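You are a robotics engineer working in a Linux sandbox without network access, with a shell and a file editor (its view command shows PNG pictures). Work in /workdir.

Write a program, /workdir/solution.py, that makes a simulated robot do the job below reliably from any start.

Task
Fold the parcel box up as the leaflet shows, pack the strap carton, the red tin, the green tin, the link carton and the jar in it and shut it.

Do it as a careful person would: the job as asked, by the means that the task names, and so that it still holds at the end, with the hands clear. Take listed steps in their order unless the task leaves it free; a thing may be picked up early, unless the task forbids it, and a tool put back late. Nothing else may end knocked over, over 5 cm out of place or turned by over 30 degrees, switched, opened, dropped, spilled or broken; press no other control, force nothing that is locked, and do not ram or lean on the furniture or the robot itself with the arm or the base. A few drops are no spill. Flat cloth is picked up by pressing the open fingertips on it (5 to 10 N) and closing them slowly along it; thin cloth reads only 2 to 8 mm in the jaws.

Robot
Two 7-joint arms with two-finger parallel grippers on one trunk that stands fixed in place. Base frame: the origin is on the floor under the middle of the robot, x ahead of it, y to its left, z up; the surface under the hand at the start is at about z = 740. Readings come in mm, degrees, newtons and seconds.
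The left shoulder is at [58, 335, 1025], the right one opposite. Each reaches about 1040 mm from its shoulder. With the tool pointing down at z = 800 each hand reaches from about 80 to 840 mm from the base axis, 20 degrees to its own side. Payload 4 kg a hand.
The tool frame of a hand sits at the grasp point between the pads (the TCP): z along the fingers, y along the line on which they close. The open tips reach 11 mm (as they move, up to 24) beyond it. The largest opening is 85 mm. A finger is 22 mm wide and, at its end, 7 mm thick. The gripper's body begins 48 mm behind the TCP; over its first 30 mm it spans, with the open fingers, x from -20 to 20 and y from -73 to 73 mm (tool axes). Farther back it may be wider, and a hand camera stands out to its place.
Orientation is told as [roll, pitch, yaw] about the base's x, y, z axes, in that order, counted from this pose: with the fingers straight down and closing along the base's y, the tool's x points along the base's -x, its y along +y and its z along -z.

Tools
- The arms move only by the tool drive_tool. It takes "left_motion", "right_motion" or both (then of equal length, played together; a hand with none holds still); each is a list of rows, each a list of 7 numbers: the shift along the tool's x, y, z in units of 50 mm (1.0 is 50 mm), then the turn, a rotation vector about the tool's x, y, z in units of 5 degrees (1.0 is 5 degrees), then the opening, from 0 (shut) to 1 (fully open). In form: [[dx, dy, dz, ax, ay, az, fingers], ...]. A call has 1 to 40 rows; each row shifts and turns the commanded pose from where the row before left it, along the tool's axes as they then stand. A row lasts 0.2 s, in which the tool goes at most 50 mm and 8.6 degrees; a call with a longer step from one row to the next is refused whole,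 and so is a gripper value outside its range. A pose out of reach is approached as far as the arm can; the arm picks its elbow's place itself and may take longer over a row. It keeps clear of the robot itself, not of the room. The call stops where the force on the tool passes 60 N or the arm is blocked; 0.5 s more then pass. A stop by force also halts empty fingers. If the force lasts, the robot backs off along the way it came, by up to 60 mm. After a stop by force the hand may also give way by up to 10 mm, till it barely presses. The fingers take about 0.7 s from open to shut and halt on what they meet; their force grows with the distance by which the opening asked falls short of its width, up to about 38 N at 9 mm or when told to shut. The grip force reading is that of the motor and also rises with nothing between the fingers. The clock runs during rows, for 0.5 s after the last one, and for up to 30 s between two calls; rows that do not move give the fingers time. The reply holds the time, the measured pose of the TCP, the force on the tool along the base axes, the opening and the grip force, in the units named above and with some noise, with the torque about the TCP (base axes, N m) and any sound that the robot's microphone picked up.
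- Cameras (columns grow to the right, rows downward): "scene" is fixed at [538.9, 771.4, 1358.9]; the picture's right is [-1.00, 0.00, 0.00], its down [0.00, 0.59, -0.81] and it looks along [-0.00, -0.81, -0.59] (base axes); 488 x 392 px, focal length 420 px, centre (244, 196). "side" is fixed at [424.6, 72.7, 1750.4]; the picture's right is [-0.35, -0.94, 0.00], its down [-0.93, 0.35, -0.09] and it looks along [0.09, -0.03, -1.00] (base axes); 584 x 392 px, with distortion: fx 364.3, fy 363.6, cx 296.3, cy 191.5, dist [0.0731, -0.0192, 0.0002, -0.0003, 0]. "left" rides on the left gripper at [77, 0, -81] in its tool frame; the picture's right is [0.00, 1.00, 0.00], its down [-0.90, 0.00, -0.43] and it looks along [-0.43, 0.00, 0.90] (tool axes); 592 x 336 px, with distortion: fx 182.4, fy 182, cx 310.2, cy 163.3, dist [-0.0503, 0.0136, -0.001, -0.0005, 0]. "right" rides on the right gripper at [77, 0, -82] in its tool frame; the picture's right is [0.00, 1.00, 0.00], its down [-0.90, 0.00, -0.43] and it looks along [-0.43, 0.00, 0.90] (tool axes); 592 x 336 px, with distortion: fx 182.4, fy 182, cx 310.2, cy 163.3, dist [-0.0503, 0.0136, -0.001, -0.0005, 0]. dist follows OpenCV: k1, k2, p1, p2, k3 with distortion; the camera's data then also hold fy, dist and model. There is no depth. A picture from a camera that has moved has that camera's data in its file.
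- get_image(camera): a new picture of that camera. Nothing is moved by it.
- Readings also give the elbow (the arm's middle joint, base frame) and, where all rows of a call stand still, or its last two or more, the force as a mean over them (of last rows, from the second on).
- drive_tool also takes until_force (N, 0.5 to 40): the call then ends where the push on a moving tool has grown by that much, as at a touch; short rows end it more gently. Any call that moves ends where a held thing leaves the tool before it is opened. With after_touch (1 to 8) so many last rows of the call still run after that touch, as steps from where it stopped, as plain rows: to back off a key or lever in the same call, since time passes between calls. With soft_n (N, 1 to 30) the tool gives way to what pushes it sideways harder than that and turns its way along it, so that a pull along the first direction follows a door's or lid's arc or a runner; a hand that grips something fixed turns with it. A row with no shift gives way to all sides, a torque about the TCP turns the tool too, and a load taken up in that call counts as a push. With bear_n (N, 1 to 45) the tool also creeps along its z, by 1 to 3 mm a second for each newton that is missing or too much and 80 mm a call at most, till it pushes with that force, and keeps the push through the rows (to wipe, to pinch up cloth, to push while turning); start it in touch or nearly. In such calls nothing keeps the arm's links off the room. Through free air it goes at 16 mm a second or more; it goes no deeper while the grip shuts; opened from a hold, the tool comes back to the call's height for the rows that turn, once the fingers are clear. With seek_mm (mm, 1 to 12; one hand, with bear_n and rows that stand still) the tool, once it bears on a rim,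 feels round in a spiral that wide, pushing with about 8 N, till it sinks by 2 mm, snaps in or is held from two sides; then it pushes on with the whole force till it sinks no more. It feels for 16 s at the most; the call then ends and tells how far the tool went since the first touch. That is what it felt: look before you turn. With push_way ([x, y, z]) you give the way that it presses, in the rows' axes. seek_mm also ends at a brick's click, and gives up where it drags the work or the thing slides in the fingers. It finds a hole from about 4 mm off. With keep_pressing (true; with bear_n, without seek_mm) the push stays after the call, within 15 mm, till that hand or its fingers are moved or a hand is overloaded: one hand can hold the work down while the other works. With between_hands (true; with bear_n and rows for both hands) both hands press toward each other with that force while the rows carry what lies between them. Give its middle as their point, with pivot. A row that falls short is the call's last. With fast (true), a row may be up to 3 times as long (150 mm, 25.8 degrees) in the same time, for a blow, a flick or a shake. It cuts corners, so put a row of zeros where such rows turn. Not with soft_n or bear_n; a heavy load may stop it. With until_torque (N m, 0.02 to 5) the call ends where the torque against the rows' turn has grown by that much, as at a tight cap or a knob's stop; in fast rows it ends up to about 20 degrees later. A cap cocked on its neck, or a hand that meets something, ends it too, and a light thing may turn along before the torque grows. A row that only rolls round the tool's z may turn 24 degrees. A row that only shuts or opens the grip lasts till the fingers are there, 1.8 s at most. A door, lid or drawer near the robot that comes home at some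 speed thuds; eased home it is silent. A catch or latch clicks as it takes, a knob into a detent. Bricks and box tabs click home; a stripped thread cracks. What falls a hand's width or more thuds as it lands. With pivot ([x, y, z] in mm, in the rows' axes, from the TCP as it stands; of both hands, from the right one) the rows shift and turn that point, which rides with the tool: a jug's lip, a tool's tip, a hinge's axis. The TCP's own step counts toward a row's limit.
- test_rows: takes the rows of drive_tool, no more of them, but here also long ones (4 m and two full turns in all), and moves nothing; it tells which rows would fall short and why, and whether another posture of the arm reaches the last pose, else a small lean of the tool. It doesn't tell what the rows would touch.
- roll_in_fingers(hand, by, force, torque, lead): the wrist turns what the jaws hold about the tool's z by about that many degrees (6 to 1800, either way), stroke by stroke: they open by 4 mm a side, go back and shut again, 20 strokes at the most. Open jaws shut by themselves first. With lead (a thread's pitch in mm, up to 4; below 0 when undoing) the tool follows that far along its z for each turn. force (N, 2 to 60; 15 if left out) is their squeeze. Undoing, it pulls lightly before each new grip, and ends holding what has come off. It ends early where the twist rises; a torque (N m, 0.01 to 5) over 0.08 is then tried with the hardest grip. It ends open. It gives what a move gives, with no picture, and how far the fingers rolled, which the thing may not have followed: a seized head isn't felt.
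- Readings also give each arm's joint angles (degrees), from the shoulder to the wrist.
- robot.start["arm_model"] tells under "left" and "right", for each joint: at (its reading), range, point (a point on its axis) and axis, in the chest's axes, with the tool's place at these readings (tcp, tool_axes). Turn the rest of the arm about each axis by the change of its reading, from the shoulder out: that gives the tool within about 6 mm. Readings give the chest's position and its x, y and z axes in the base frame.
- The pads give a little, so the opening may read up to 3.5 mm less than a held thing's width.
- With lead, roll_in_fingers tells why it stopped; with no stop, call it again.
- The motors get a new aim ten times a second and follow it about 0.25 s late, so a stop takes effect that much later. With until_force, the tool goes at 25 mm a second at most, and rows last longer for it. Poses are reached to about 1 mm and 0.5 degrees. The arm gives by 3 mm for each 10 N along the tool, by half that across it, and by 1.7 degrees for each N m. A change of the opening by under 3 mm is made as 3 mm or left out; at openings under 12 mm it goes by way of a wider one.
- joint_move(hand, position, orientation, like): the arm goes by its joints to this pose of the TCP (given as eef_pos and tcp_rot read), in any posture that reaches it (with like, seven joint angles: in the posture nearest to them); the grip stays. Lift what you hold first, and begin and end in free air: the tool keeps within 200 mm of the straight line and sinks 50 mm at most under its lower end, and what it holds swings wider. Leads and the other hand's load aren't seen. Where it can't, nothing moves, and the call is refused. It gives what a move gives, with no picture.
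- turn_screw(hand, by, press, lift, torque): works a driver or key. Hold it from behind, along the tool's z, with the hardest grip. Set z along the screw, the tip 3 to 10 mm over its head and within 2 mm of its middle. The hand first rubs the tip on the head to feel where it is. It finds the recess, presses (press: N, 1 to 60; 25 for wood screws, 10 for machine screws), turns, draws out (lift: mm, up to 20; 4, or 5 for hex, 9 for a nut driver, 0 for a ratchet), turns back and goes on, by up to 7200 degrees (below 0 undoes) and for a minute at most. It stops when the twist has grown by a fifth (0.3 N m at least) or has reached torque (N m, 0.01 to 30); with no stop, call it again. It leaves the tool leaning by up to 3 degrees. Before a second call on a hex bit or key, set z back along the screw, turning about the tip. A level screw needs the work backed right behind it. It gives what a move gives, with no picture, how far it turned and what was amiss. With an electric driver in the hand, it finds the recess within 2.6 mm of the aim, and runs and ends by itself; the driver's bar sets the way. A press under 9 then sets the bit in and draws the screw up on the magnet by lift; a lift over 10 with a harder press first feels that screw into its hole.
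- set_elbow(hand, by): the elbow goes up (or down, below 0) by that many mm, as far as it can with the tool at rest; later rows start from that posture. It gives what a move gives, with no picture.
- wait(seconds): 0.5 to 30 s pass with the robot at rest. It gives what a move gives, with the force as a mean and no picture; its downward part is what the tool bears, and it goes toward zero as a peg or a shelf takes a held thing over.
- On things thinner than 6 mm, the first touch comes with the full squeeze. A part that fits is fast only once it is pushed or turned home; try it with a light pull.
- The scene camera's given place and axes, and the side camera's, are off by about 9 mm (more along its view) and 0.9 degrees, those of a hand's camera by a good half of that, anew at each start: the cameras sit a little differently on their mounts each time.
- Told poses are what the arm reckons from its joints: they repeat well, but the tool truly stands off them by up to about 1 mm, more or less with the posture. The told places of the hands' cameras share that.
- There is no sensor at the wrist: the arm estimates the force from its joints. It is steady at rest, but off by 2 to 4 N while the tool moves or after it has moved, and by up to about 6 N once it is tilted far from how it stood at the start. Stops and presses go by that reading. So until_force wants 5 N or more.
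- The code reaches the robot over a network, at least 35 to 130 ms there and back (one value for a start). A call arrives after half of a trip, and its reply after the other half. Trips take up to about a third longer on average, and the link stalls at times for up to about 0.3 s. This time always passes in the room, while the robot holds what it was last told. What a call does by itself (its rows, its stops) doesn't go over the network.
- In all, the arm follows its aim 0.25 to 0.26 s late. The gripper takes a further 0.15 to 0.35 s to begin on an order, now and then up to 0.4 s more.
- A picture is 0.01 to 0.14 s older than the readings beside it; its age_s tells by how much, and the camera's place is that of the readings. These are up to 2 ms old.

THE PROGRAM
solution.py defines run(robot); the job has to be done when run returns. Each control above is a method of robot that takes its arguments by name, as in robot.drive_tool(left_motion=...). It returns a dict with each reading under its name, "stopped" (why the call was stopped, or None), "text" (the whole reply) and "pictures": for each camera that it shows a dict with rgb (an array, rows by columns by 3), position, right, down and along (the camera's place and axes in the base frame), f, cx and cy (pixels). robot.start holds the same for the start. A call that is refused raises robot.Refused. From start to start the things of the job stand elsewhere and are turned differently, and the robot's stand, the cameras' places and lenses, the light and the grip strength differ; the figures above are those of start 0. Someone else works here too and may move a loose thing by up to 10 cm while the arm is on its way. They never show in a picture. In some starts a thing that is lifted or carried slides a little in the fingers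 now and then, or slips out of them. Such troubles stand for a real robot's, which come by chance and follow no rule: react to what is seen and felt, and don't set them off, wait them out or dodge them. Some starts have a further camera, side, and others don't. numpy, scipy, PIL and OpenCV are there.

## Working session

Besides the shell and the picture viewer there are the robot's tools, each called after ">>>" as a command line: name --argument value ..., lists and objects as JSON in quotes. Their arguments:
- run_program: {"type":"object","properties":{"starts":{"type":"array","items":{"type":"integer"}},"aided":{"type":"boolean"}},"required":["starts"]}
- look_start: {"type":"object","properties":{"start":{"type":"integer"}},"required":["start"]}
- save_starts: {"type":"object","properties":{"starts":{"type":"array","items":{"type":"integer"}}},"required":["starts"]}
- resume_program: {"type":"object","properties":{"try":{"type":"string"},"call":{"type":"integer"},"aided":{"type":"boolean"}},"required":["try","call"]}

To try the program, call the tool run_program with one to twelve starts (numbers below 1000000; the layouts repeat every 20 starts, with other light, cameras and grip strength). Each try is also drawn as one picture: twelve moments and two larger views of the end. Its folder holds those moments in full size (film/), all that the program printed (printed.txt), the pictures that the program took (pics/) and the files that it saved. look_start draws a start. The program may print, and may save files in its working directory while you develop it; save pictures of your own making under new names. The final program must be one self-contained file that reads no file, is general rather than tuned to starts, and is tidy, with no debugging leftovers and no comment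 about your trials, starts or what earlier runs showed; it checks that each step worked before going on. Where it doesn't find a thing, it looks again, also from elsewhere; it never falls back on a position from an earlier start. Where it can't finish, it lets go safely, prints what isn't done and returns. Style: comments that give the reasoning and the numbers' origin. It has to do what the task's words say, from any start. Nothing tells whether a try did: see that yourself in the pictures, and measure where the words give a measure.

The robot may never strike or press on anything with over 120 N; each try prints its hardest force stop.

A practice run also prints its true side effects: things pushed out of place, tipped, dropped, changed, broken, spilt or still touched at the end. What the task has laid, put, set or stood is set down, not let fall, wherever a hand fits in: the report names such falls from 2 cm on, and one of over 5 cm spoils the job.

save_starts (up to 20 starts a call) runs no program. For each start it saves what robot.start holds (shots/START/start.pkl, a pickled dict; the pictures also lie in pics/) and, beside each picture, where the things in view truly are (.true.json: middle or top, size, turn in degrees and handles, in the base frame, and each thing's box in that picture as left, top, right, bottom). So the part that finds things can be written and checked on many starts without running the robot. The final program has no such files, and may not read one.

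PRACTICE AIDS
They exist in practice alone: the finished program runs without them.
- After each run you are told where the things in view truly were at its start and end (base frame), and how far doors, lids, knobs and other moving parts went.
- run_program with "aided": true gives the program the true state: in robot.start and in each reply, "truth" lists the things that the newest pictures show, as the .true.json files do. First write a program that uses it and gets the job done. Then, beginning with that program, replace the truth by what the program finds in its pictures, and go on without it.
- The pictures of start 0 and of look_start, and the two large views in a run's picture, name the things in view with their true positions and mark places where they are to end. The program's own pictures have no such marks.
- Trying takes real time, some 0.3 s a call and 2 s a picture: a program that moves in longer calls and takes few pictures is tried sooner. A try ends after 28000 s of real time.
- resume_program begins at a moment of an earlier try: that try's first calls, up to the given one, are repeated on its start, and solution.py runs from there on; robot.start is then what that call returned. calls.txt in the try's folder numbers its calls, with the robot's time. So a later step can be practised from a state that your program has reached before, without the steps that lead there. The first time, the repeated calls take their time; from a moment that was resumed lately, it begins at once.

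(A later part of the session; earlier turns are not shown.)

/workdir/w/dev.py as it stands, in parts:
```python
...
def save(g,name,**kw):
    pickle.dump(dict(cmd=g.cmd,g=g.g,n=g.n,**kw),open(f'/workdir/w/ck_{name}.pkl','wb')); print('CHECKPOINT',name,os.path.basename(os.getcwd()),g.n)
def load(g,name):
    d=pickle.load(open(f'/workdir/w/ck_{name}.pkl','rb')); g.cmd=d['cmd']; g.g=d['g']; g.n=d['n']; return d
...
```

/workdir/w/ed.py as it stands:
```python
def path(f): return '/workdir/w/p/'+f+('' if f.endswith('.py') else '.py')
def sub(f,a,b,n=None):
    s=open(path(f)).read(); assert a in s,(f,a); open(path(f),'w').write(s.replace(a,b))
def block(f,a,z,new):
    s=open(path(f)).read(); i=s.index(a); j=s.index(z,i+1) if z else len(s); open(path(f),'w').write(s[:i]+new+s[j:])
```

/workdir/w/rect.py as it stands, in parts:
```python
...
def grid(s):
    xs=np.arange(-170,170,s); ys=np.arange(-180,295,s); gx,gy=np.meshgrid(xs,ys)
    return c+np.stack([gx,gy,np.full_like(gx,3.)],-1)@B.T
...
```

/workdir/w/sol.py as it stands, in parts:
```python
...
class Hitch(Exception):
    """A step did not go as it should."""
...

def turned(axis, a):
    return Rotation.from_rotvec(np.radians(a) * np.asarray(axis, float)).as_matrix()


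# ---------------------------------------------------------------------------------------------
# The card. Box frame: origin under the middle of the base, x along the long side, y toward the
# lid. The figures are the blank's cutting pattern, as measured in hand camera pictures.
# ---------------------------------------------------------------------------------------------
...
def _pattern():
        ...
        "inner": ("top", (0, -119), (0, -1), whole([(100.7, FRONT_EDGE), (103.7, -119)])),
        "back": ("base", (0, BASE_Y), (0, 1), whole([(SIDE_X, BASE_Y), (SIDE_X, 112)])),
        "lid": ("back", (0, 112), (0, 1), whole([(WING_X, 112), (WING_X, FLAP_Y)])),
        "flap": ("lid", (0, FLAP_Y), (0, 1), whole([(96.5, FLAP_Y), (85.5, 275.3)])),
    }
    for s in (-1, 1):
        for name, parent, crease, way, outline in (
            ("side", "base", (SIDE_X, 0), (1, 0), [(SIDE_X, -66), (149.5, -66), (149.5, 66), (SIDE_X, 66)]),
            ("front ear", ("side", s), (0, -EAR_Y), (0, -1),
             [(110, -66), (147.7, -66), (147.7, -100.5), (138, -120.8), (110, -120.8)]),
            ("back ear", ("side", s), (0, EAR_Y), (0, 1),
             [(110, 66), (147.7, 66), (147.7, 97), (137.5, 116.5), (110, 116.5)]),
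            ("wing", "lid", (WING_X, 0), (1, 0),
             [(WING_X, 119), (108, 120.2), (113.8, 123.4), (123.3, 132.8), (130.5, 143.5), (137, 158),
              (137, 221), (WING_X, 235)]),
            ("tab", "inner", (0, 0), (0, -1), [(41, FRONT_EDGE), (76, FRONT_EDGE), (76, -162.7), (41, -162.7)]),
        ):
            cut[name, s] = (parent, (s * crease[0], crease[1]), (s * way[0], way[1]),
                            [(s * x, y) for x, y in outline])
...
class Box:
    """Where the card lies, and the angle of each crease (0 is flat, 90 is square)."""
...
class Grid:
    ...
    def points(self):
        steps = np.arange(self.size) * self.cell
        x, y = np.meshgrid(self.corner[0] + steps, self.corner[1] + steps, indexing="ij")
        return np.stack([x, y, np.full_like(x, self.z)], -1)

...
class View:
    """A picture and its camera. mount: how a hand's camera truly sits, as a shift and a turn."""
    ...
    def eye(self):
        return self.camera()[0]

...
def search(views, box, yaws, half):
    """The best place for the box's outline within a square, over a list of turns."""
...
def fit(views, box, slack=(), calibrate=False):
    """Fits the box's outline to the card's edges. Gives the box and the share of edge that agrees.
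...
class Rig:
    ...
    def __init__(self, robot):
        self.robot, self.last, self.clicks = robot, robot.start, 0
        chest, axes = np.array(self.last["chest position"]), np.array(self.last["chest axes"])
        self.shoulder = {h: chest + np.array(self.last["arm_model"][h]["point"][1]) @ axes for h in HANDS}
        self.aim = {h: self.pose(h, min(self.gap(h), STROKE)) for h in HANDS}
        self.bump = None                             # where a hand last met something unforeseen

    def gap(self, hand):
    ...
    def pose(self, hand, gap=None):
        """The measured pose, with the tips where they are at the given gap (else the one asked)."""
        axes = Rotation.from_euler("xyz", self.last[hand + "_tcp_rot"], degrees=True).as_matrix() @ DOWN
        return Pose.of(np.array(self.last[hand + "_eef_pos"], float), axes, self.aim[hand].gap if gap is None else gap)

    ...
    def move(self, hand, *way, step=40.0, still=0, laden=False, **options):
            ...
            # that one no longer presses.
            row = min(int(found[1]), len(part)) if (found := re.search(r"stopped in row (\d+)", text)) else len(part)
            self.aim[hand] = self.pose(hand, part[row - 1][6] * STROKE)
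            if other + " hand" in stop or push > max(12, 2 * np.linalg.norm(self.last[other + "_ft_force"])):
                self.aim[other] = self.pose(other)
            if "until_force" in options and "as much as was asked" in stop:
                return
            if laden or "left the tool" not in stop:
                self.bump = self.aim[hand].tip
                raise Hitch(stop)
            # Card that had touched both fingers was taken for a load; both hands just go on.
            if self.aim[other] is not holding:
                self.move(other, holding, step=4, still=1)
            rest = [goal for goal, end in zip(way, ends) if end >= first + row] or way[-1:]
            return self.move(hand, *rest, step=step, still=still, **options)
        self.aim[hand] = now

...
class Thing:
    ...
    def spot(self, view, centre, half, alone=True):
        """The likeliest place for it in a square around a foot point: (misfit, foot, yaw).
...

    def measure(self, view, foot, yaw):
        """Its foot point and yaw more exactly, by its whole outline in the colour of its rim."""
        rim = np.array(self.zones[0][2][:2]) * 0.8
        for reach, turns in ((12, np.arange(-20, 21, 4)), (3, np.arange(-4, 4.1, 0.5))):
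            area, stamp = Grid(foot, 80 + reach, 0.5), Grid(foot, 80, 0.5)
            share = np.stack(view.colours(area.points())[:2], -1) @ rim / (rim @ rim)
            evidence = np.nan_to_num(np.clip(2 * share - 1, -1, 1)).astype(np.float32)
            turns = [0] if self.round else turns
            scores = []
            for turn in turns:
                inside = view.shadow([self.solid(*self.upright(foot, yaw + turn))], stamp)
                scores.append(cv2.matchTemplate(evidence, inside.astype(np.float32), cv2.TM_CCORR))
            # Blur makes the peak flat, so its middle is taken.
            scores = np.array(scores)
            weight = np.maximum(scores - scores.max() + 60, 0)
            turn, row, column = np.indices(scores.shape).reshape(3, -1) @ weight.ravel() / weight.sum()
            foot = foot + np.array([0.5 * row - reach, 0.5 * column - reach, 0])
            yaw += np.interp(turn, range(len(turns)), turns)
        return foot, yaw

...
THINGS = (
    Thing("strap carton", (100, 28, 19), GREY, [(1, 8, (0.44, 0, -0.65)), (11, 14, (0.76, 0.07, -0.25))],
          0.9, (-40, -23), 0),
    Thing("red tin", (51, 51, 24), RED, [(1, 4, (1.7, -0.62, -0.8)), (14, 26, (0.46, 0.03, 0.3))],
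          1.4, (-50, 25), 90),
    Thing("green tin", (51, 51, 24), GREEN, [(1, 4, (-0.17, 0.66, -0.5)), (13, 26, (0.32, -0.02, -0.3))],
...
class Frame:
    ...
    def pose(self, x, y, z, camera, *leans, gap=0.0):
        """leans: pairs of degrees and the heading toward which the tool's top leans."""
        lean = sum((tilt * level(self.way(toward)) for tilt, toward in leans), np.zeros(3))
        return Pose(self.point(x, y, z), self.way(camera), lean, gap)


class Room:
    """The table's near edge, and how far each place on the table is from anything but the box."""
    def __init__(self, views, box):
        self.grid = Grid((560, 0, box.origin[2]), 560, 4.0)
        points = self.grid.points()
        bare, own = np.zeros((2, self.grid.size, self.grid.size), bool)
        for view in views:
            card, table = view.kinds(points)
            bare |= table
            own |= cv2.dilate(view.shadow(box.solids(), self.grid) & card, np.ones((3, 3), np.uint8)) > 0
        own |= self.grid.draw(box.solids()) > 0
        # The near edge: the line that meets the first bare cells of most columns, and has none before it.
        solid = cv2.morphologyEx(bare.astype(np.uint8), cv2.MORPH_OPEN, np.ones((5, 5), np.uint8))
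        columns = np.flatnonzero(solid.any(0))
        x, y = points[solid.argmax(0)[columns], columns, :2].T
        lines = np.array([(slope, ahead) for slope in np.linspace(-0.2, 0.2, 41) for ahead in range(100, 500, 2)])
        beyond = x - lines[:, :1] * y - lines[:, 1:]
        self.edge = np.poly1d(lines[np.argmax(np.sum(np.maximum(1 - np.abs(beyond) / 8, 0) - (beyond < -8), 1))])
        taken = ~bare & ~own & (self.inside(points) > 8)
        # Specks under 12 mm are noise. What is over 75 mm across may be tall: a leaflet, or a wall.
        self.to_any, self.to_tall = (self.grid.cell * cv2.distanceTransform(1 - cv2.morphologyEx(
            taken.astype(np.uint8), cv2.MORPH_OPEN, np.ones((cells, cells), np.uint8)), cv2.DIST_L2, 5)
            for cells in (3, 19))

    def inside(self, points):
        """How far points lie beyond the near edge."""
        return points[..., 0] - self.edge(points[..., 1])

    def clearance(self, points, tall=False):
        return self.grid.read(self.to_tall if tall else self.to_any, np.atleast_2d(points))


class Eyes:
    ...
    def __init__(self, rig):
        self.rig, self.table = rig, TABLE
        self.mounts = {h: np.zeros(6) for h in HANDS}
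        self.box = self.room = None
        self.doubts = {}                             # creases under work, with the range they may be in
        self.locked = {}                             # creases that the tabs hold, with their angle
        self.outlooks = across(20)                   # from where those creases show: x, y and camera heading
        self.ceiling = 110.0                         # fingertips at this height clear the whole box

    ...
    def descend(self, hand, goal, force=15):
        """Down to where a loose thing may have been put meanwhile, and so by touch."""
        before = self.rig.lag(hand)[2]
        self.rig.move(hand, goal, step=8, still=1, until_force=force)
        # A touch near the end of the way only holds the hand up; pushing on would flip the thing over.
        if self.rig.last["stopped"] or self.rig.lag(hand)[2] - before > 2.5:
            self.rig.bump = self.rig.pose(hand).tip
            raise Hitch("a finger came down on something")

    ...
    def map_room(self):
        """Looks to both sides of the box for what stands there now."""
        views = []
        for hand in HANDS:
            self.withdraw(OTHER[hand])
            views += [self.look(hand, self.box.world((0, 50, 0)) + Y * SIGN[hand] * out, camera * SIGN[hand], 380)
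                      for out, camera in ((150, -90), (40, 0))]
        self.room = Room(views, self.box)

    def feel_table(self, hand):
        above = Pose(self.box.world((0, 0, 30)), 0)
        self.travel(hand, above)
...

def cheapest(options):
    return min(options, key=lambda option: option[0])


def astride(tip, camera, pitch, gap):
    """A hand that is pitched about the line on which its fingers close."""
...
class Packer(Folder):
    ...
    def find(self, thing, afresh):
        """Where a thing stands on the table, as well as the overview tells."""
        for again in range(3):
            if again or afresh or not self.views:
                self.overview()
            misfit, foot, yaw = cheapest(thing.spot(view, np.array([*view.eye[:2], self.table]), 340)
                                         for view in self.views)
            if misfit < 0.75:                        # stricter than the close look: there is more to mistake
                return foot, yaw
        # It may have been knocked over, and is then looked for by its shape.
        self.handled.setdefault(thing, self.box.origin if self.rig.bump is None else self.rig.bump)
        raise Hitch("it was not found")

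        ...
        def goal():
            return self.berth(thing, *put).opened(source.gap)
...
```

View /tmp/a.png

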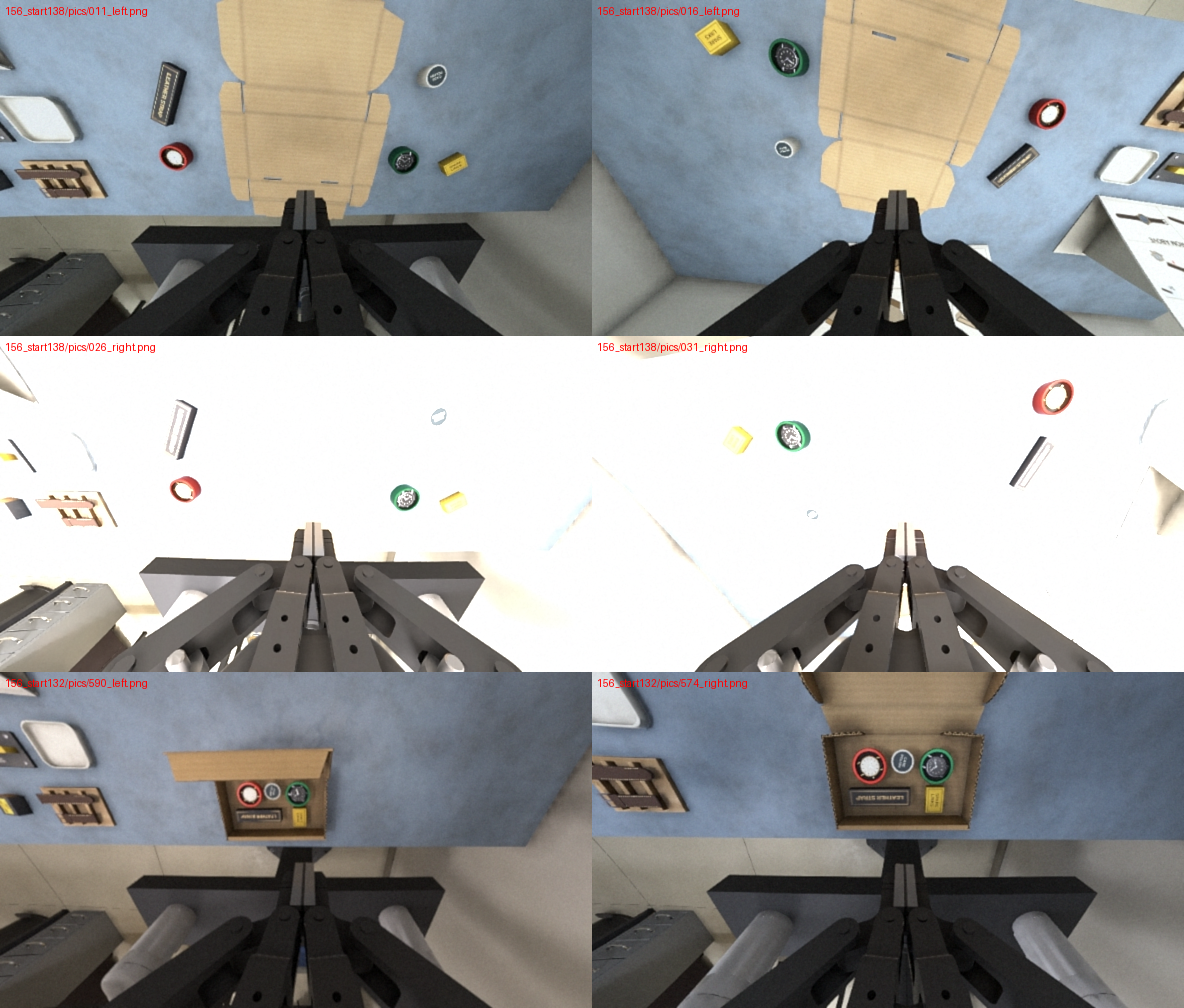

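```bash
cd /workdir/runs; python3 - <<'E'
from PIL import Image, ImageDraw
import glob, numpy as np, os
o=Image.new('RGB',(592*2,336+392))
for k,f in enumerate(['000_left','000_right','000_scene','000_side']):
    i=Image.open(f'156_start138/pics/{f}.png').convert('RGB'); o.paste(i,(592*(k%2),336*(k//2)))
o.save('/tmp/a.png')
# exposure statistics over all starts run so far
seen={}
for d in sorted(glob.glob('*_start*')):
    s=int(d.split('start')[1])
    if s in seen or not os.path.exists(d+'/pics/000_left.png'): continue
    row=[]
    for c in('left','right'):
        fs=[f for f in sorted(glob.glob(f'{d}/pics/*_{c}.png')) if '/000' not in f][:3]
        if len(fs)<3: break
        a=np.array([np.array(Image.open(f).convert('RGB'))[20:180,150:450] for f in fs])
        z=np.array(Image.open(f'{d}/pics/000_{c}.png').convert('RGB'))
        row.append((int(np.median(a)),round(float((a.max(-1)>=250).mean()),2),int(z.mean())))
    if len(row)==2: seen[s]=row
print(len(seen))
L=sorted([(r[k],s,k) for s,r in seen.items() for k in(0,1)])
print(L[:10]); print(L[-14:])
E
```

```text
132
[((112, 0.0, 100), 51, 0), ((117, 0.0, 94), 107, 0), ((124, 0.0, 90), 22, 0), ((126, 0.0, 98), 74, 1), ((126, 0.0, 99), 204, 1), ((126, 0.0, 103), 124, 0), ((126, 0.0, 104), 87, 0), ((127, 0.0, 88), 43, 1), ((127, 0.0, 118), 69, 0), ((128, 0.0, 116), 46, 1)]
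[((189, 0.05, 131), 67, 1), ((189, 0.17, 126), 106, 0), ((190, 0.04, 156), 49, 1), ((191, 0.01, 137), 52, 1), ((191, 0.03, 130), 52, 0), ((193, 0.08, 149), 5, 1), ((193, 0.25, 133), 7, 1), ((196, 0.25, 147), 59, 0), ((198, 0.29, 148), 89, 0), ((200, 0.36, 155), 125, 1), ((202, 0.26, 151), 101, 1), ((202, 0.31, 155), 89, 1), ((209, 0.67, 165), 83, 1), ((255, 0.97, 225), 138, 1)]
```

View /tmp/a.png

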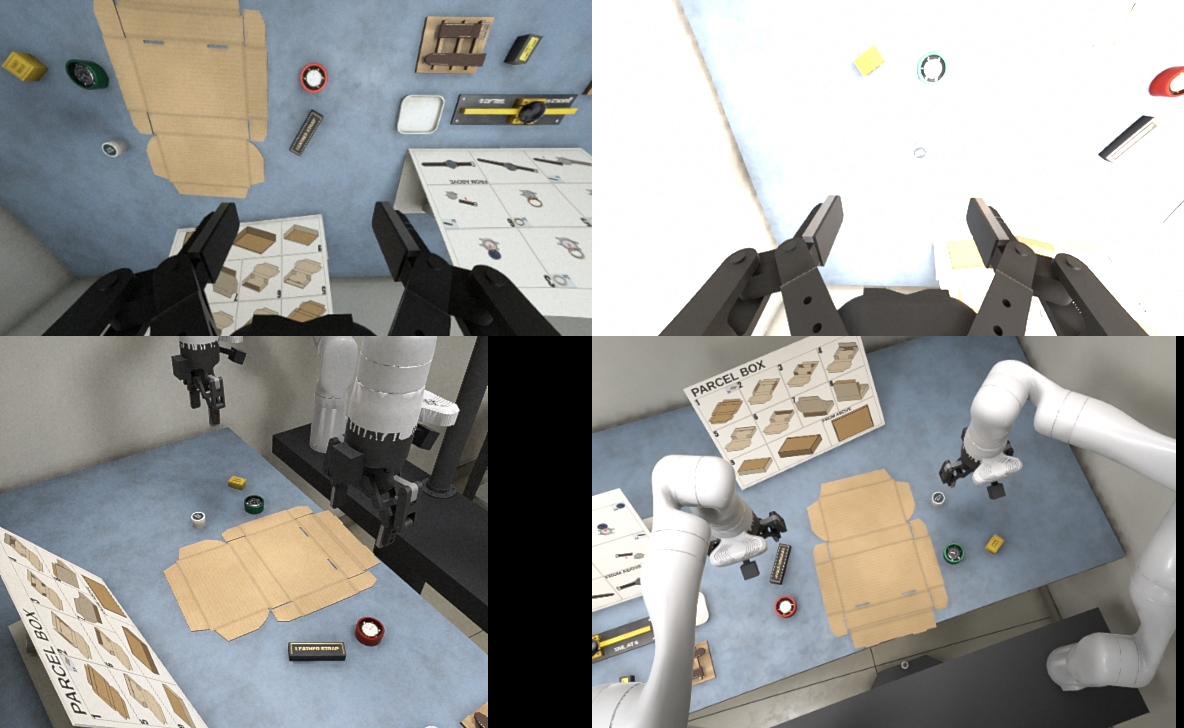

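```bash
cd /workdir/w; cat > t135.py <<'E'
import json,glob,numpy as np,cv2
from PIL import Image
from sol import *
def pic(f):
    d=json.load(open(f.replace('.png','.json'))); d['rgb']=np.array(Image.open(f).convert('RGB')); return d
D='../runs/156_start135/pics/'
fs=sorted(glob.glob(D+'*t.png')); print([f[-13:-4] for f in fs][28:])
print({k:v for k,v in pic(fs[30]).items() if k!='rgb'})
o=Image.new('RGB',(592*2,336*2))
for k,f in enumerate(['247_left','250_right','264_left','323_right']): o.paste(Image.open(D+f+'.png'),(592*(k%2),336*(k//2)))
o.save('/tmp/a.png')
E
python3 t135.py
```

```text
['250_right', '252_right', '/262_left', '/264_left', '287_right', '289_right', '308_right', '310_right', '315_right', '317_right', '323_right', '325_right', '331_right', '333_right', '338_right', '340_right', '347_right', '349_right']
{'position': [498.7, -68.9, 1040.7], 'right': [0.0084, -1.0, 0.0031], 'down': [-0.9017, -0.0063, 0.4325], 'along': [-0.4324, -0.0065, -0.9017], 'f': 182.4, 'cx': 310.2, 'cy': 163.3, 'fy': 182.0, 'dist': [-0.0503, 0.0136, -0.001, -0.0005, 0], 'model': 'radial', 'age_s': 0.031}
```

View /tmp/a.png

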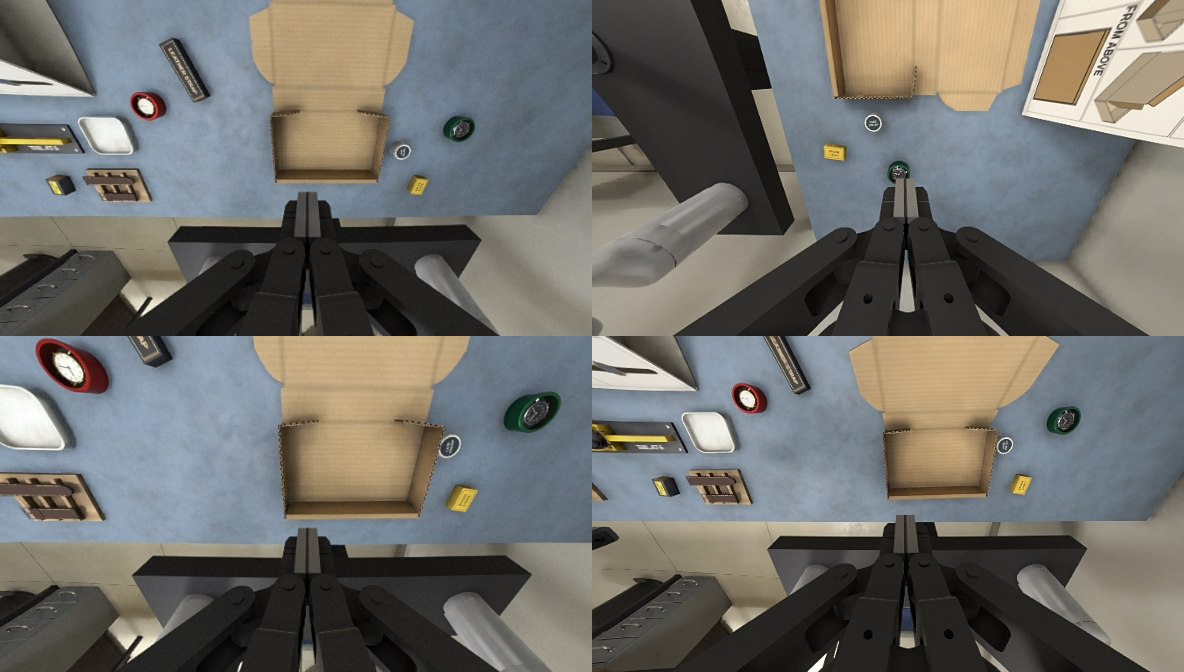

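```bash
cd /workdir/w; cat > t135.py <<'E'
import json,glob,numpy as np,cv2,time
from PIL import Image
from sol import *
def pic(f):
    d=json.load(open(f.replace('.png','.json'))); d['rgb']=np.array(Image.open(f).convert('RGB')); return d
D='../runs/156_start135/pics/'
fs=sorted(glob.glob(D+'*t.png')); k=fs.index(D+'252_right.png')
vs=[View(pic(f),740.,np.zeros(6)) for f in fs[k-3:k+1]]
A={'front':89.5,**{(n,s):88 for n in('side','front ear','back ear') for s in(-1,1)}}
b=search(vs,Box((430,10,740),-90,A),range(-12,13,3),100); b,s=fit(vs,b); print(b.origin,b.yaw,s)
t=time.time(); r=Room(vs,b); print(time.time()-t)
print('clearance at jar',r.clearance([454,-135,740]),'green',r.clearance([501,-251,740]),'link',r.clearance([364,-200,740]))
E
python3 t135.py; python3 - <<'E'
from ed import *
sub('c_rig','''                self.bump = self.aim[hand].tip
''','')
sub('c_rig','''        self.bump = None                             # where a hand last met something unforeseen
''','')
sub('d_job','''            self.rig.bump = self.rig.pose(hand).tip
''','''            self.bumps.append((self.rig.pose(hand).tip, goal.gap / 2 + 14))
            self.room.mark(*self.bumps[-1])
''')
sub('d_job','''        self.box = self.room = None
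''','''        self.box = self.room = None
        self.bumps = []                              # where fingers came down on something, and within what radius
''')
sub('d_job','''                      for out, camera in ((150, -90), (40, 0))]
        self.room = Room(views, self.box)
''','''                      for out, camera in ((150, -90), (40, 0))]
        self.room = Room(views, self.box)
        for bump in self.bumps:
            self.room.mark(*bump)
''')
sub('d_job','''            for cells in (3, 19))
''','''            for cells in (3, 19))
        if found := THINGS[-1].seek(views):          # the jar's label passes for bare table
            self.mark(found[0], THINGS[-1].width / 2)

    def mark(self, centre, radius):
        distance = np.linalg.norm((self.grid.points() - centre)[..., :2], axis=-1)
        self.to_any = np.minimum(self.to_any, np.maximum(distance - radius, 0))
''')
sub('c_things','''    def measure(self, view, foot, yaw):
''','''    def seek(self, views):
        """Its foot point and yaw, if it stands on the table in any of some pictures from high up."""
        misfit, *found = cheapest(self.spot(view, np.array([*view.eye[:2], view.table]), 340) for view in views)
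        return found if misfit < 0.75 else None      # stricter than a close look: there is more to mistake

    def measure(self, view, foot, yaw):
''')
block('f_pack','''            misfit, foot, yaw = cheapest(thing.spot(view, np.array([*view.eye''','''        raise Hitch("it was not found")''','''            if found := thing.seek(self.views):
                return found
        # It may have been knocked over, and is then looked for by its shape.
        self.handled.setdefault(thing, self.bumps[-1][0] if self.bumps else self.box.origin)
''')
sub('f_pack','''def cheapest(options):
    return min(options, key=lambda option: option[0])


''','')
sub('a_model','''def turned(axis, a):
    return Rotation.from_rotvec(np.radians(a) * np.asarray(axis, float)).as_matrix()
''','''def turned(axis, a):
    return Rotation.from_rotvec(np.radians(a) * np.asarray(axis, float)).as_matrix()


def cheapest(options):
    return min(options, key=lambda option: option[0])
''')
E
python3 build.py; python3 t135.py; grep -n "self.room\b" p/d_job.py | head -20
```

```text
[463.52207252  17.96710169 740.        ] -89.60590870316307 0.42474916387959866
0.0663907527923584
clearance at jar [93.34728241] green [0.] link [0.]
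[463.52207252  17.96710169 740.        ] -89.60590870316307 0.42474916387959866
0.4812314510345459
clearance at jar [0.] green [0.] link [0.]
91:        self.box = self.room = None
122:            self.room.mark(*self.bumps[-1])
144:        return View(picture, self.table, self.mounts[hand], self.room, self.rig.gap(hand))
174:                self.room = Room(views, self.box)
186:        self.room = Room(views, self.box)
188:            self.room.mark(*bump)
```

```bash
cd /workdir/w; wc -l p/*.py; cat p/d_job.py
```

```text
   155 p/a_model.py
   231 p/b_vision.py
   180 p/c_rig.py
   202 p/c_things.py
   231 p/d_job.py
   469 p/e_fold.py
   453 p/f_pack.py
  1921 total


# ---------------------------------------------------------------------------------------------
# Finding the box.
# ---------------------------------------------------------------------------------------------
TABLE = 740.0                            # as the task tells it; a touch checks it
LOW = 40.0                               # fingertips under this height may meet one of the things
TRIES = 6
SIDES = (-1, 1)


def across(y):
    """A wall shows against the table only from across the box, so there is an outlook on each side."""
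    return [(-70, y, 0), (70, y, 0)]


class Frame:
    """The box's axes as one hand sees them: x is mirrored, if need be, to point to that hand's side."""

    def __init__(self, box, side):
        self.box, self.side = box, side
        self.hand = "left" if side * sind(box.yaw) > 0 else "right"
        self.other = OTHER[self.hand]
        self.ahead = 90 if sind(box.yaw) < 0 else 270      # the heading that leads away from the robot

    @classmethod
    def of(cls, box, hand):
        return cls(box, 1 if SIGN[hand] * sind(box.yaw) > 0 else -1)

    def way(self, angle):
        """The heading in the base frame of a heading in this one."""
        return self.box.yaw + (angle if self.side > 0 else 180 - angle)

    def point(self, x, y, z=0.0):
        return self.box.world((self.side * x, y, z))

    def local(self, point):
        return self.box.local(point) * [self.side, 1, 1]

    def pose(self, x, y, z, camera, *leans, gap=0.0):
        """leans: pairs of degrees and the heading toward which the tool's top leans."""
        lean = sum((tilt * level(self.way(toward)) for tilt, toward in leans), np.zeros(3))
        return Pose(self.point(x, y, z), self.way(camera), lean, gap)


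class Room:
    """The table's near edge, and how far each place on the table is from anything but the box."""

    def __init__(self, views, box):
        self.grid = Grid((560, 0, box.origin[2]), 560, 4.0)
        points = self.grid.points()
        bare, own = np.zeros((2, self.grid.size, self.grid.size), bool)
        for view in views:
            card, table = view.kinds(points)
            bare |= table
            own |= cv2.dilate(view.shadow(box.solids(), self.grid) & card, np.ones((3, 3), np.uint8)) > 0
        own |= self.grid.draw(box.solids()) > 0
        # The near edge: the line that meets the first bare cells of most columns, and has none before it.
        solid = cv2.morphologyEx(bare.astype(np.uint8), cv2.MORPH_OPEN, np.ones((5, 5), np.uint8))
        columns = np.flatnonzero(solid.any(0))
        x, y = points[solid.argmax(0)[columns], columns, :2].T
        lines = np.array([(slope, ahead) for slope in np.linspace(-0.2, 0.2, 41) for ahead in range(100, 500, 2)])
        beyond = x - lines[:, :1] * y - lines[:, 1:]
        self.edge = np.poly1d(lines[np.argmax(np.sum(np.maximum(1 - np.abs(beyond) / 8, 0) - (beyond < -8), 1))])
        taken = ~bare & ~own & (self.inside(points) > 8)
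        # Specks under 12 mm are noise. What is over 75 mm across may be tall: a leaflet, or a wall.
        self.to_any, self.to_tall = (self.grid.cell * cv2.distanceTransform(1 - cv2.morphologyEx(
            taken.astype(np.uint8), cv2.MORPH_OPEN, np.ones((cells, cells), np.uint8)), cv2.DIST_L2, 5)
            for cells in (3, 19))
        if found := THINGS[-1].seek(views):          # the jar's label passes for bare table
            self.mark(found[0], THINGS[-1].width / 2)

    def mark(self, centre, radius):
        distance = np.linalg.norm((self.grid.points() - centre)[..., :2], axis=-1)
        self.to_any = np.minimum(self.to_any, np.maximum(distance - radius, 0))

    def inside(self, points):
        """How far points lie beyond the near edge."""
        return points[..., 0] - self.edge(points[..., 1])

    def clearance(self, points, tall=False):
        return self.grid.read(self.to_tall if tall else self.to_any, np.atleast_2d(points))


class Eyes:
    """Moves the hands through free air, takes pictures with them and keeps track of the box."""

    def __init__(self, rig):
        self.rig, self.table = rig, TABLE
        self.mounts = {h: np.zeros(6) for h in HANDS}
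        self.box = self.room = None
        self.bumps = []                              # where fingers came down on something, and within what radius
        self.doubts = {}                             # creases under work, with the range they may be in
        self.locked = {}                             # creases that the tabs hold, with their angle
        self.outlooks = across(20)                   # from where those creases show: x, y and camera heading
        self.ceiling = 110.0                         # fingertips at this height clear the whole box

    def nearer_hand(self, y=0.0):
        """The hand on whose side of the robot a point of the box's middle line lies."""
        return "left" if self.box.world((0, y, 0))[1] > 0 else "right"

    def travel(self, hand, goal, height=None):
        """Through free air to a pose. The arm's error there is taken out for the moves that follow."""
        above = goal.but(z=max(goal.tip[2], self.table + LOW))
        self.rig.fly(hand, above, self.table + (height or self.ceiling), still=1)
        if goal.tip[2] < self.table + LOW:
            self.descend(hand, goal)
        error = np.linalg.norm(self.rig.lag(hand))
        if error > 3 and np.linalg.norm(self.rig.force(hand)) > 10:
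            raise Hitch("something is in the hand's way")
        if error > 1.2:
            self.rig.aim[hand] = self.rig.pose(hand)
            self.rig.move(hand, goal)

    def descend(self, hand, goal, force=15):
        """Down to where a loose thing may have been put meanwhile, and so by touch."""
        before = self.rig.lag(hand)[2]
        self.rig.move(hand, goal, step=8, still=1, until_force=force)
        # A touch near the end of the way only holds the hand up; pushing on would flip the thing over.
        if self.rig.last["stopped"] or self.rig.lag(hand)[2] - before > 2.5:
            self.bumps.append((self.rig.pose(hand).tip, goal.gap / 2 + 14))
            self.room.mark(*self.bumps[-1])
            raise Hitch("a finger came down on something")

    def lift(self, hand):
        """Lets go of any card and takes the hand off the work along its fingers, so that it drags nothing."""
        if self.rig.aim[hand].tip[2] < self.table + self.ceiling - 1:
            here = self.rig.pose(hand)
            if self.rig.gap(hand) > here.gap + 1.5:
                here = here.but(gap=min(self.rig.gap(hand) + 22, STROKE))
                self.rig.move(hand, here, still=4)
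            self.rig.move(hand, here.but(-15 * here.axes[:, 2]), step=8)

    def withdraw(self, hand):
        """Parks a hand at its own side, out of the other's way and view."""
        goal = Pose((380, 440 * SIGN[hand], self.table + 220), 0)
        if np.linalg.norm(self.rig.aim[hand].tip - goal.tip) > 20:
            self.lift(hand)
            self.rig.fly(hand, goal, self.table + self.ceiling)
            self.rig.undo_drift(hand)

    def picture(self, hand):
        picture = self.rig.robot.get_image(camera=hand)["pictures"][hand]
        return View(picture, self.table, self.mounts[hand], self.room, self.rig.gap(hand))

    def look(self, hand, spot, camera=0.0, height=320.0):
        """A picture from about above a spot, or from as near to that as the arm gets."""
        # The camera looks 25 degrees toward the fingers, so it stands back a little.
        pose = Pose(np.array([*spot[:2], self.table + height - CAMERA_UP])
                    + level(camera) * (0.22 * height - CAMERA_OUT), camera)
        self.rig.fly(hand, self.rig.in_reach(hand, pose), self.table + self.ceiling, still=3)
        return self.picture(hand)                    # the still rows: a picture may be 0.14 s old

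    def survey(self):
        """Finds the flat blank, feels for the table and calibrates both hand cameras."""
        views = [View(picture, TABLE) for picture in self.rig.last["pictures"].values()]
        for hand in HANDS:
            self.rig.undo_drift(hand)
        for attempt in range(TRIES):
            self.box = search(views, Box((520, 0, self.table), 0), np.arange(0, 360, 5), 300)
            near = self.nearer_hand()
            self.withdraw(OTHER[near])
            if not attempt:
                self.feel_table(near)
            views = []
            for hand in (near, OTHER[near]):
                self.mounts[hand][:] = 0
                self.withdraw(OTHER[hand])
                # Views from all round and from two heights tell the mount from the blank's place.
                for camera, height in ((0, 330), (-100, 250), (-170, 330), (80, 280)):
                    views.append(self.look(hand, self.box.world((0, 55, 0)), camera * SIGN[hand], height))
            self.box, share = fit(views, search(views, self.box, np.arange(-6, 7, 2), 40), calibrate=True)
            if share > 0.9:
                self.room = Room(views, self.box)
                return
            views = views[-4:]
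        raise Hitch("the blank was not found")

    def map_room(self):
        """Looks to both sides of the box for what stands there now."""
        views = []
        for hand in HANDS:
            self.withdraw(OTHER[hand])
            views += [self.look(hand, self.box.world((0, 50, 0)) + Y * SIGN[hand] * out, camera * SIGN[hand], 380)
                      for out, camera in ((150, -90), (40, 0))]
        self.room = Room(views, self.box)
        for bump in self.bumps:
            self.room.mark(*bump)

    def feel_table(self, hand):
        above = Pose(self.box.world((0, 0, 30)), 0)
        self.travel(hand, above)
        self.rig.move(hand, above.but(-Z * 55), step=5, until_force=12)
        felt = self.rig.pose(hand).tip[2] - CARD
        self.rig.move(hand, above, step=10, still=3)
        self.rig.aim[hand] = self.rig.pose(hand)     # the stop left the commanded pose a little off
        if abs(felt - TABLE) > 2.5:                  # the arm's own error is over 1 mm
            self.table = self.box.origin[2] = felt

    def read(self, views):
        """Fits the box to pictures: where it was, else near there, else wherever it may have been pushed."""
        best = (self.box, 0.0)
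        for reach, turns in ((0, ()), (20, range(-6, 7, 3)), (140, range(-40, 41, 5))):
            box = search(views, self.box, turns, reach)
            for _ in range(2):
                for name, (low, high) in self.doubts.items():
                    box = scan(views, box, name, np.arange(low, high + 1, 3))
                slack = {name: 4.0 if name in self.doubts else 1.5
                         for name, angle in box.angles.items() if angle and name not in self.locked}
                box, share = fit(views, box, slack)
            best = max(best, (box, share), key=lambda found: found[1])
            if best[1] > 0.93:
                break
        return best

    def locate(self):
        """Brings the box's place and angles up to date, looking again from elsewhere if need be."""
        hand = self.nearer_hand()
        self.lift(hand)
        self.withdraw(OTHER[hand])
        views = []
        for turn, higher in ((0, 190), (-60, 230), (50, 260)):
            views += [self.look(hand, Frame.of(self.box, hand).point(x, y), (camera + turn) * SIGN[hand],
                                self.ceiling + higher)
                      for x, y, camera in self.outlooks]
            box, share = self.read(views)
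            if share > 0.8:
                break
        if share < 0.55:
            raise Hitch("the box was not found")
        self.box = box
```

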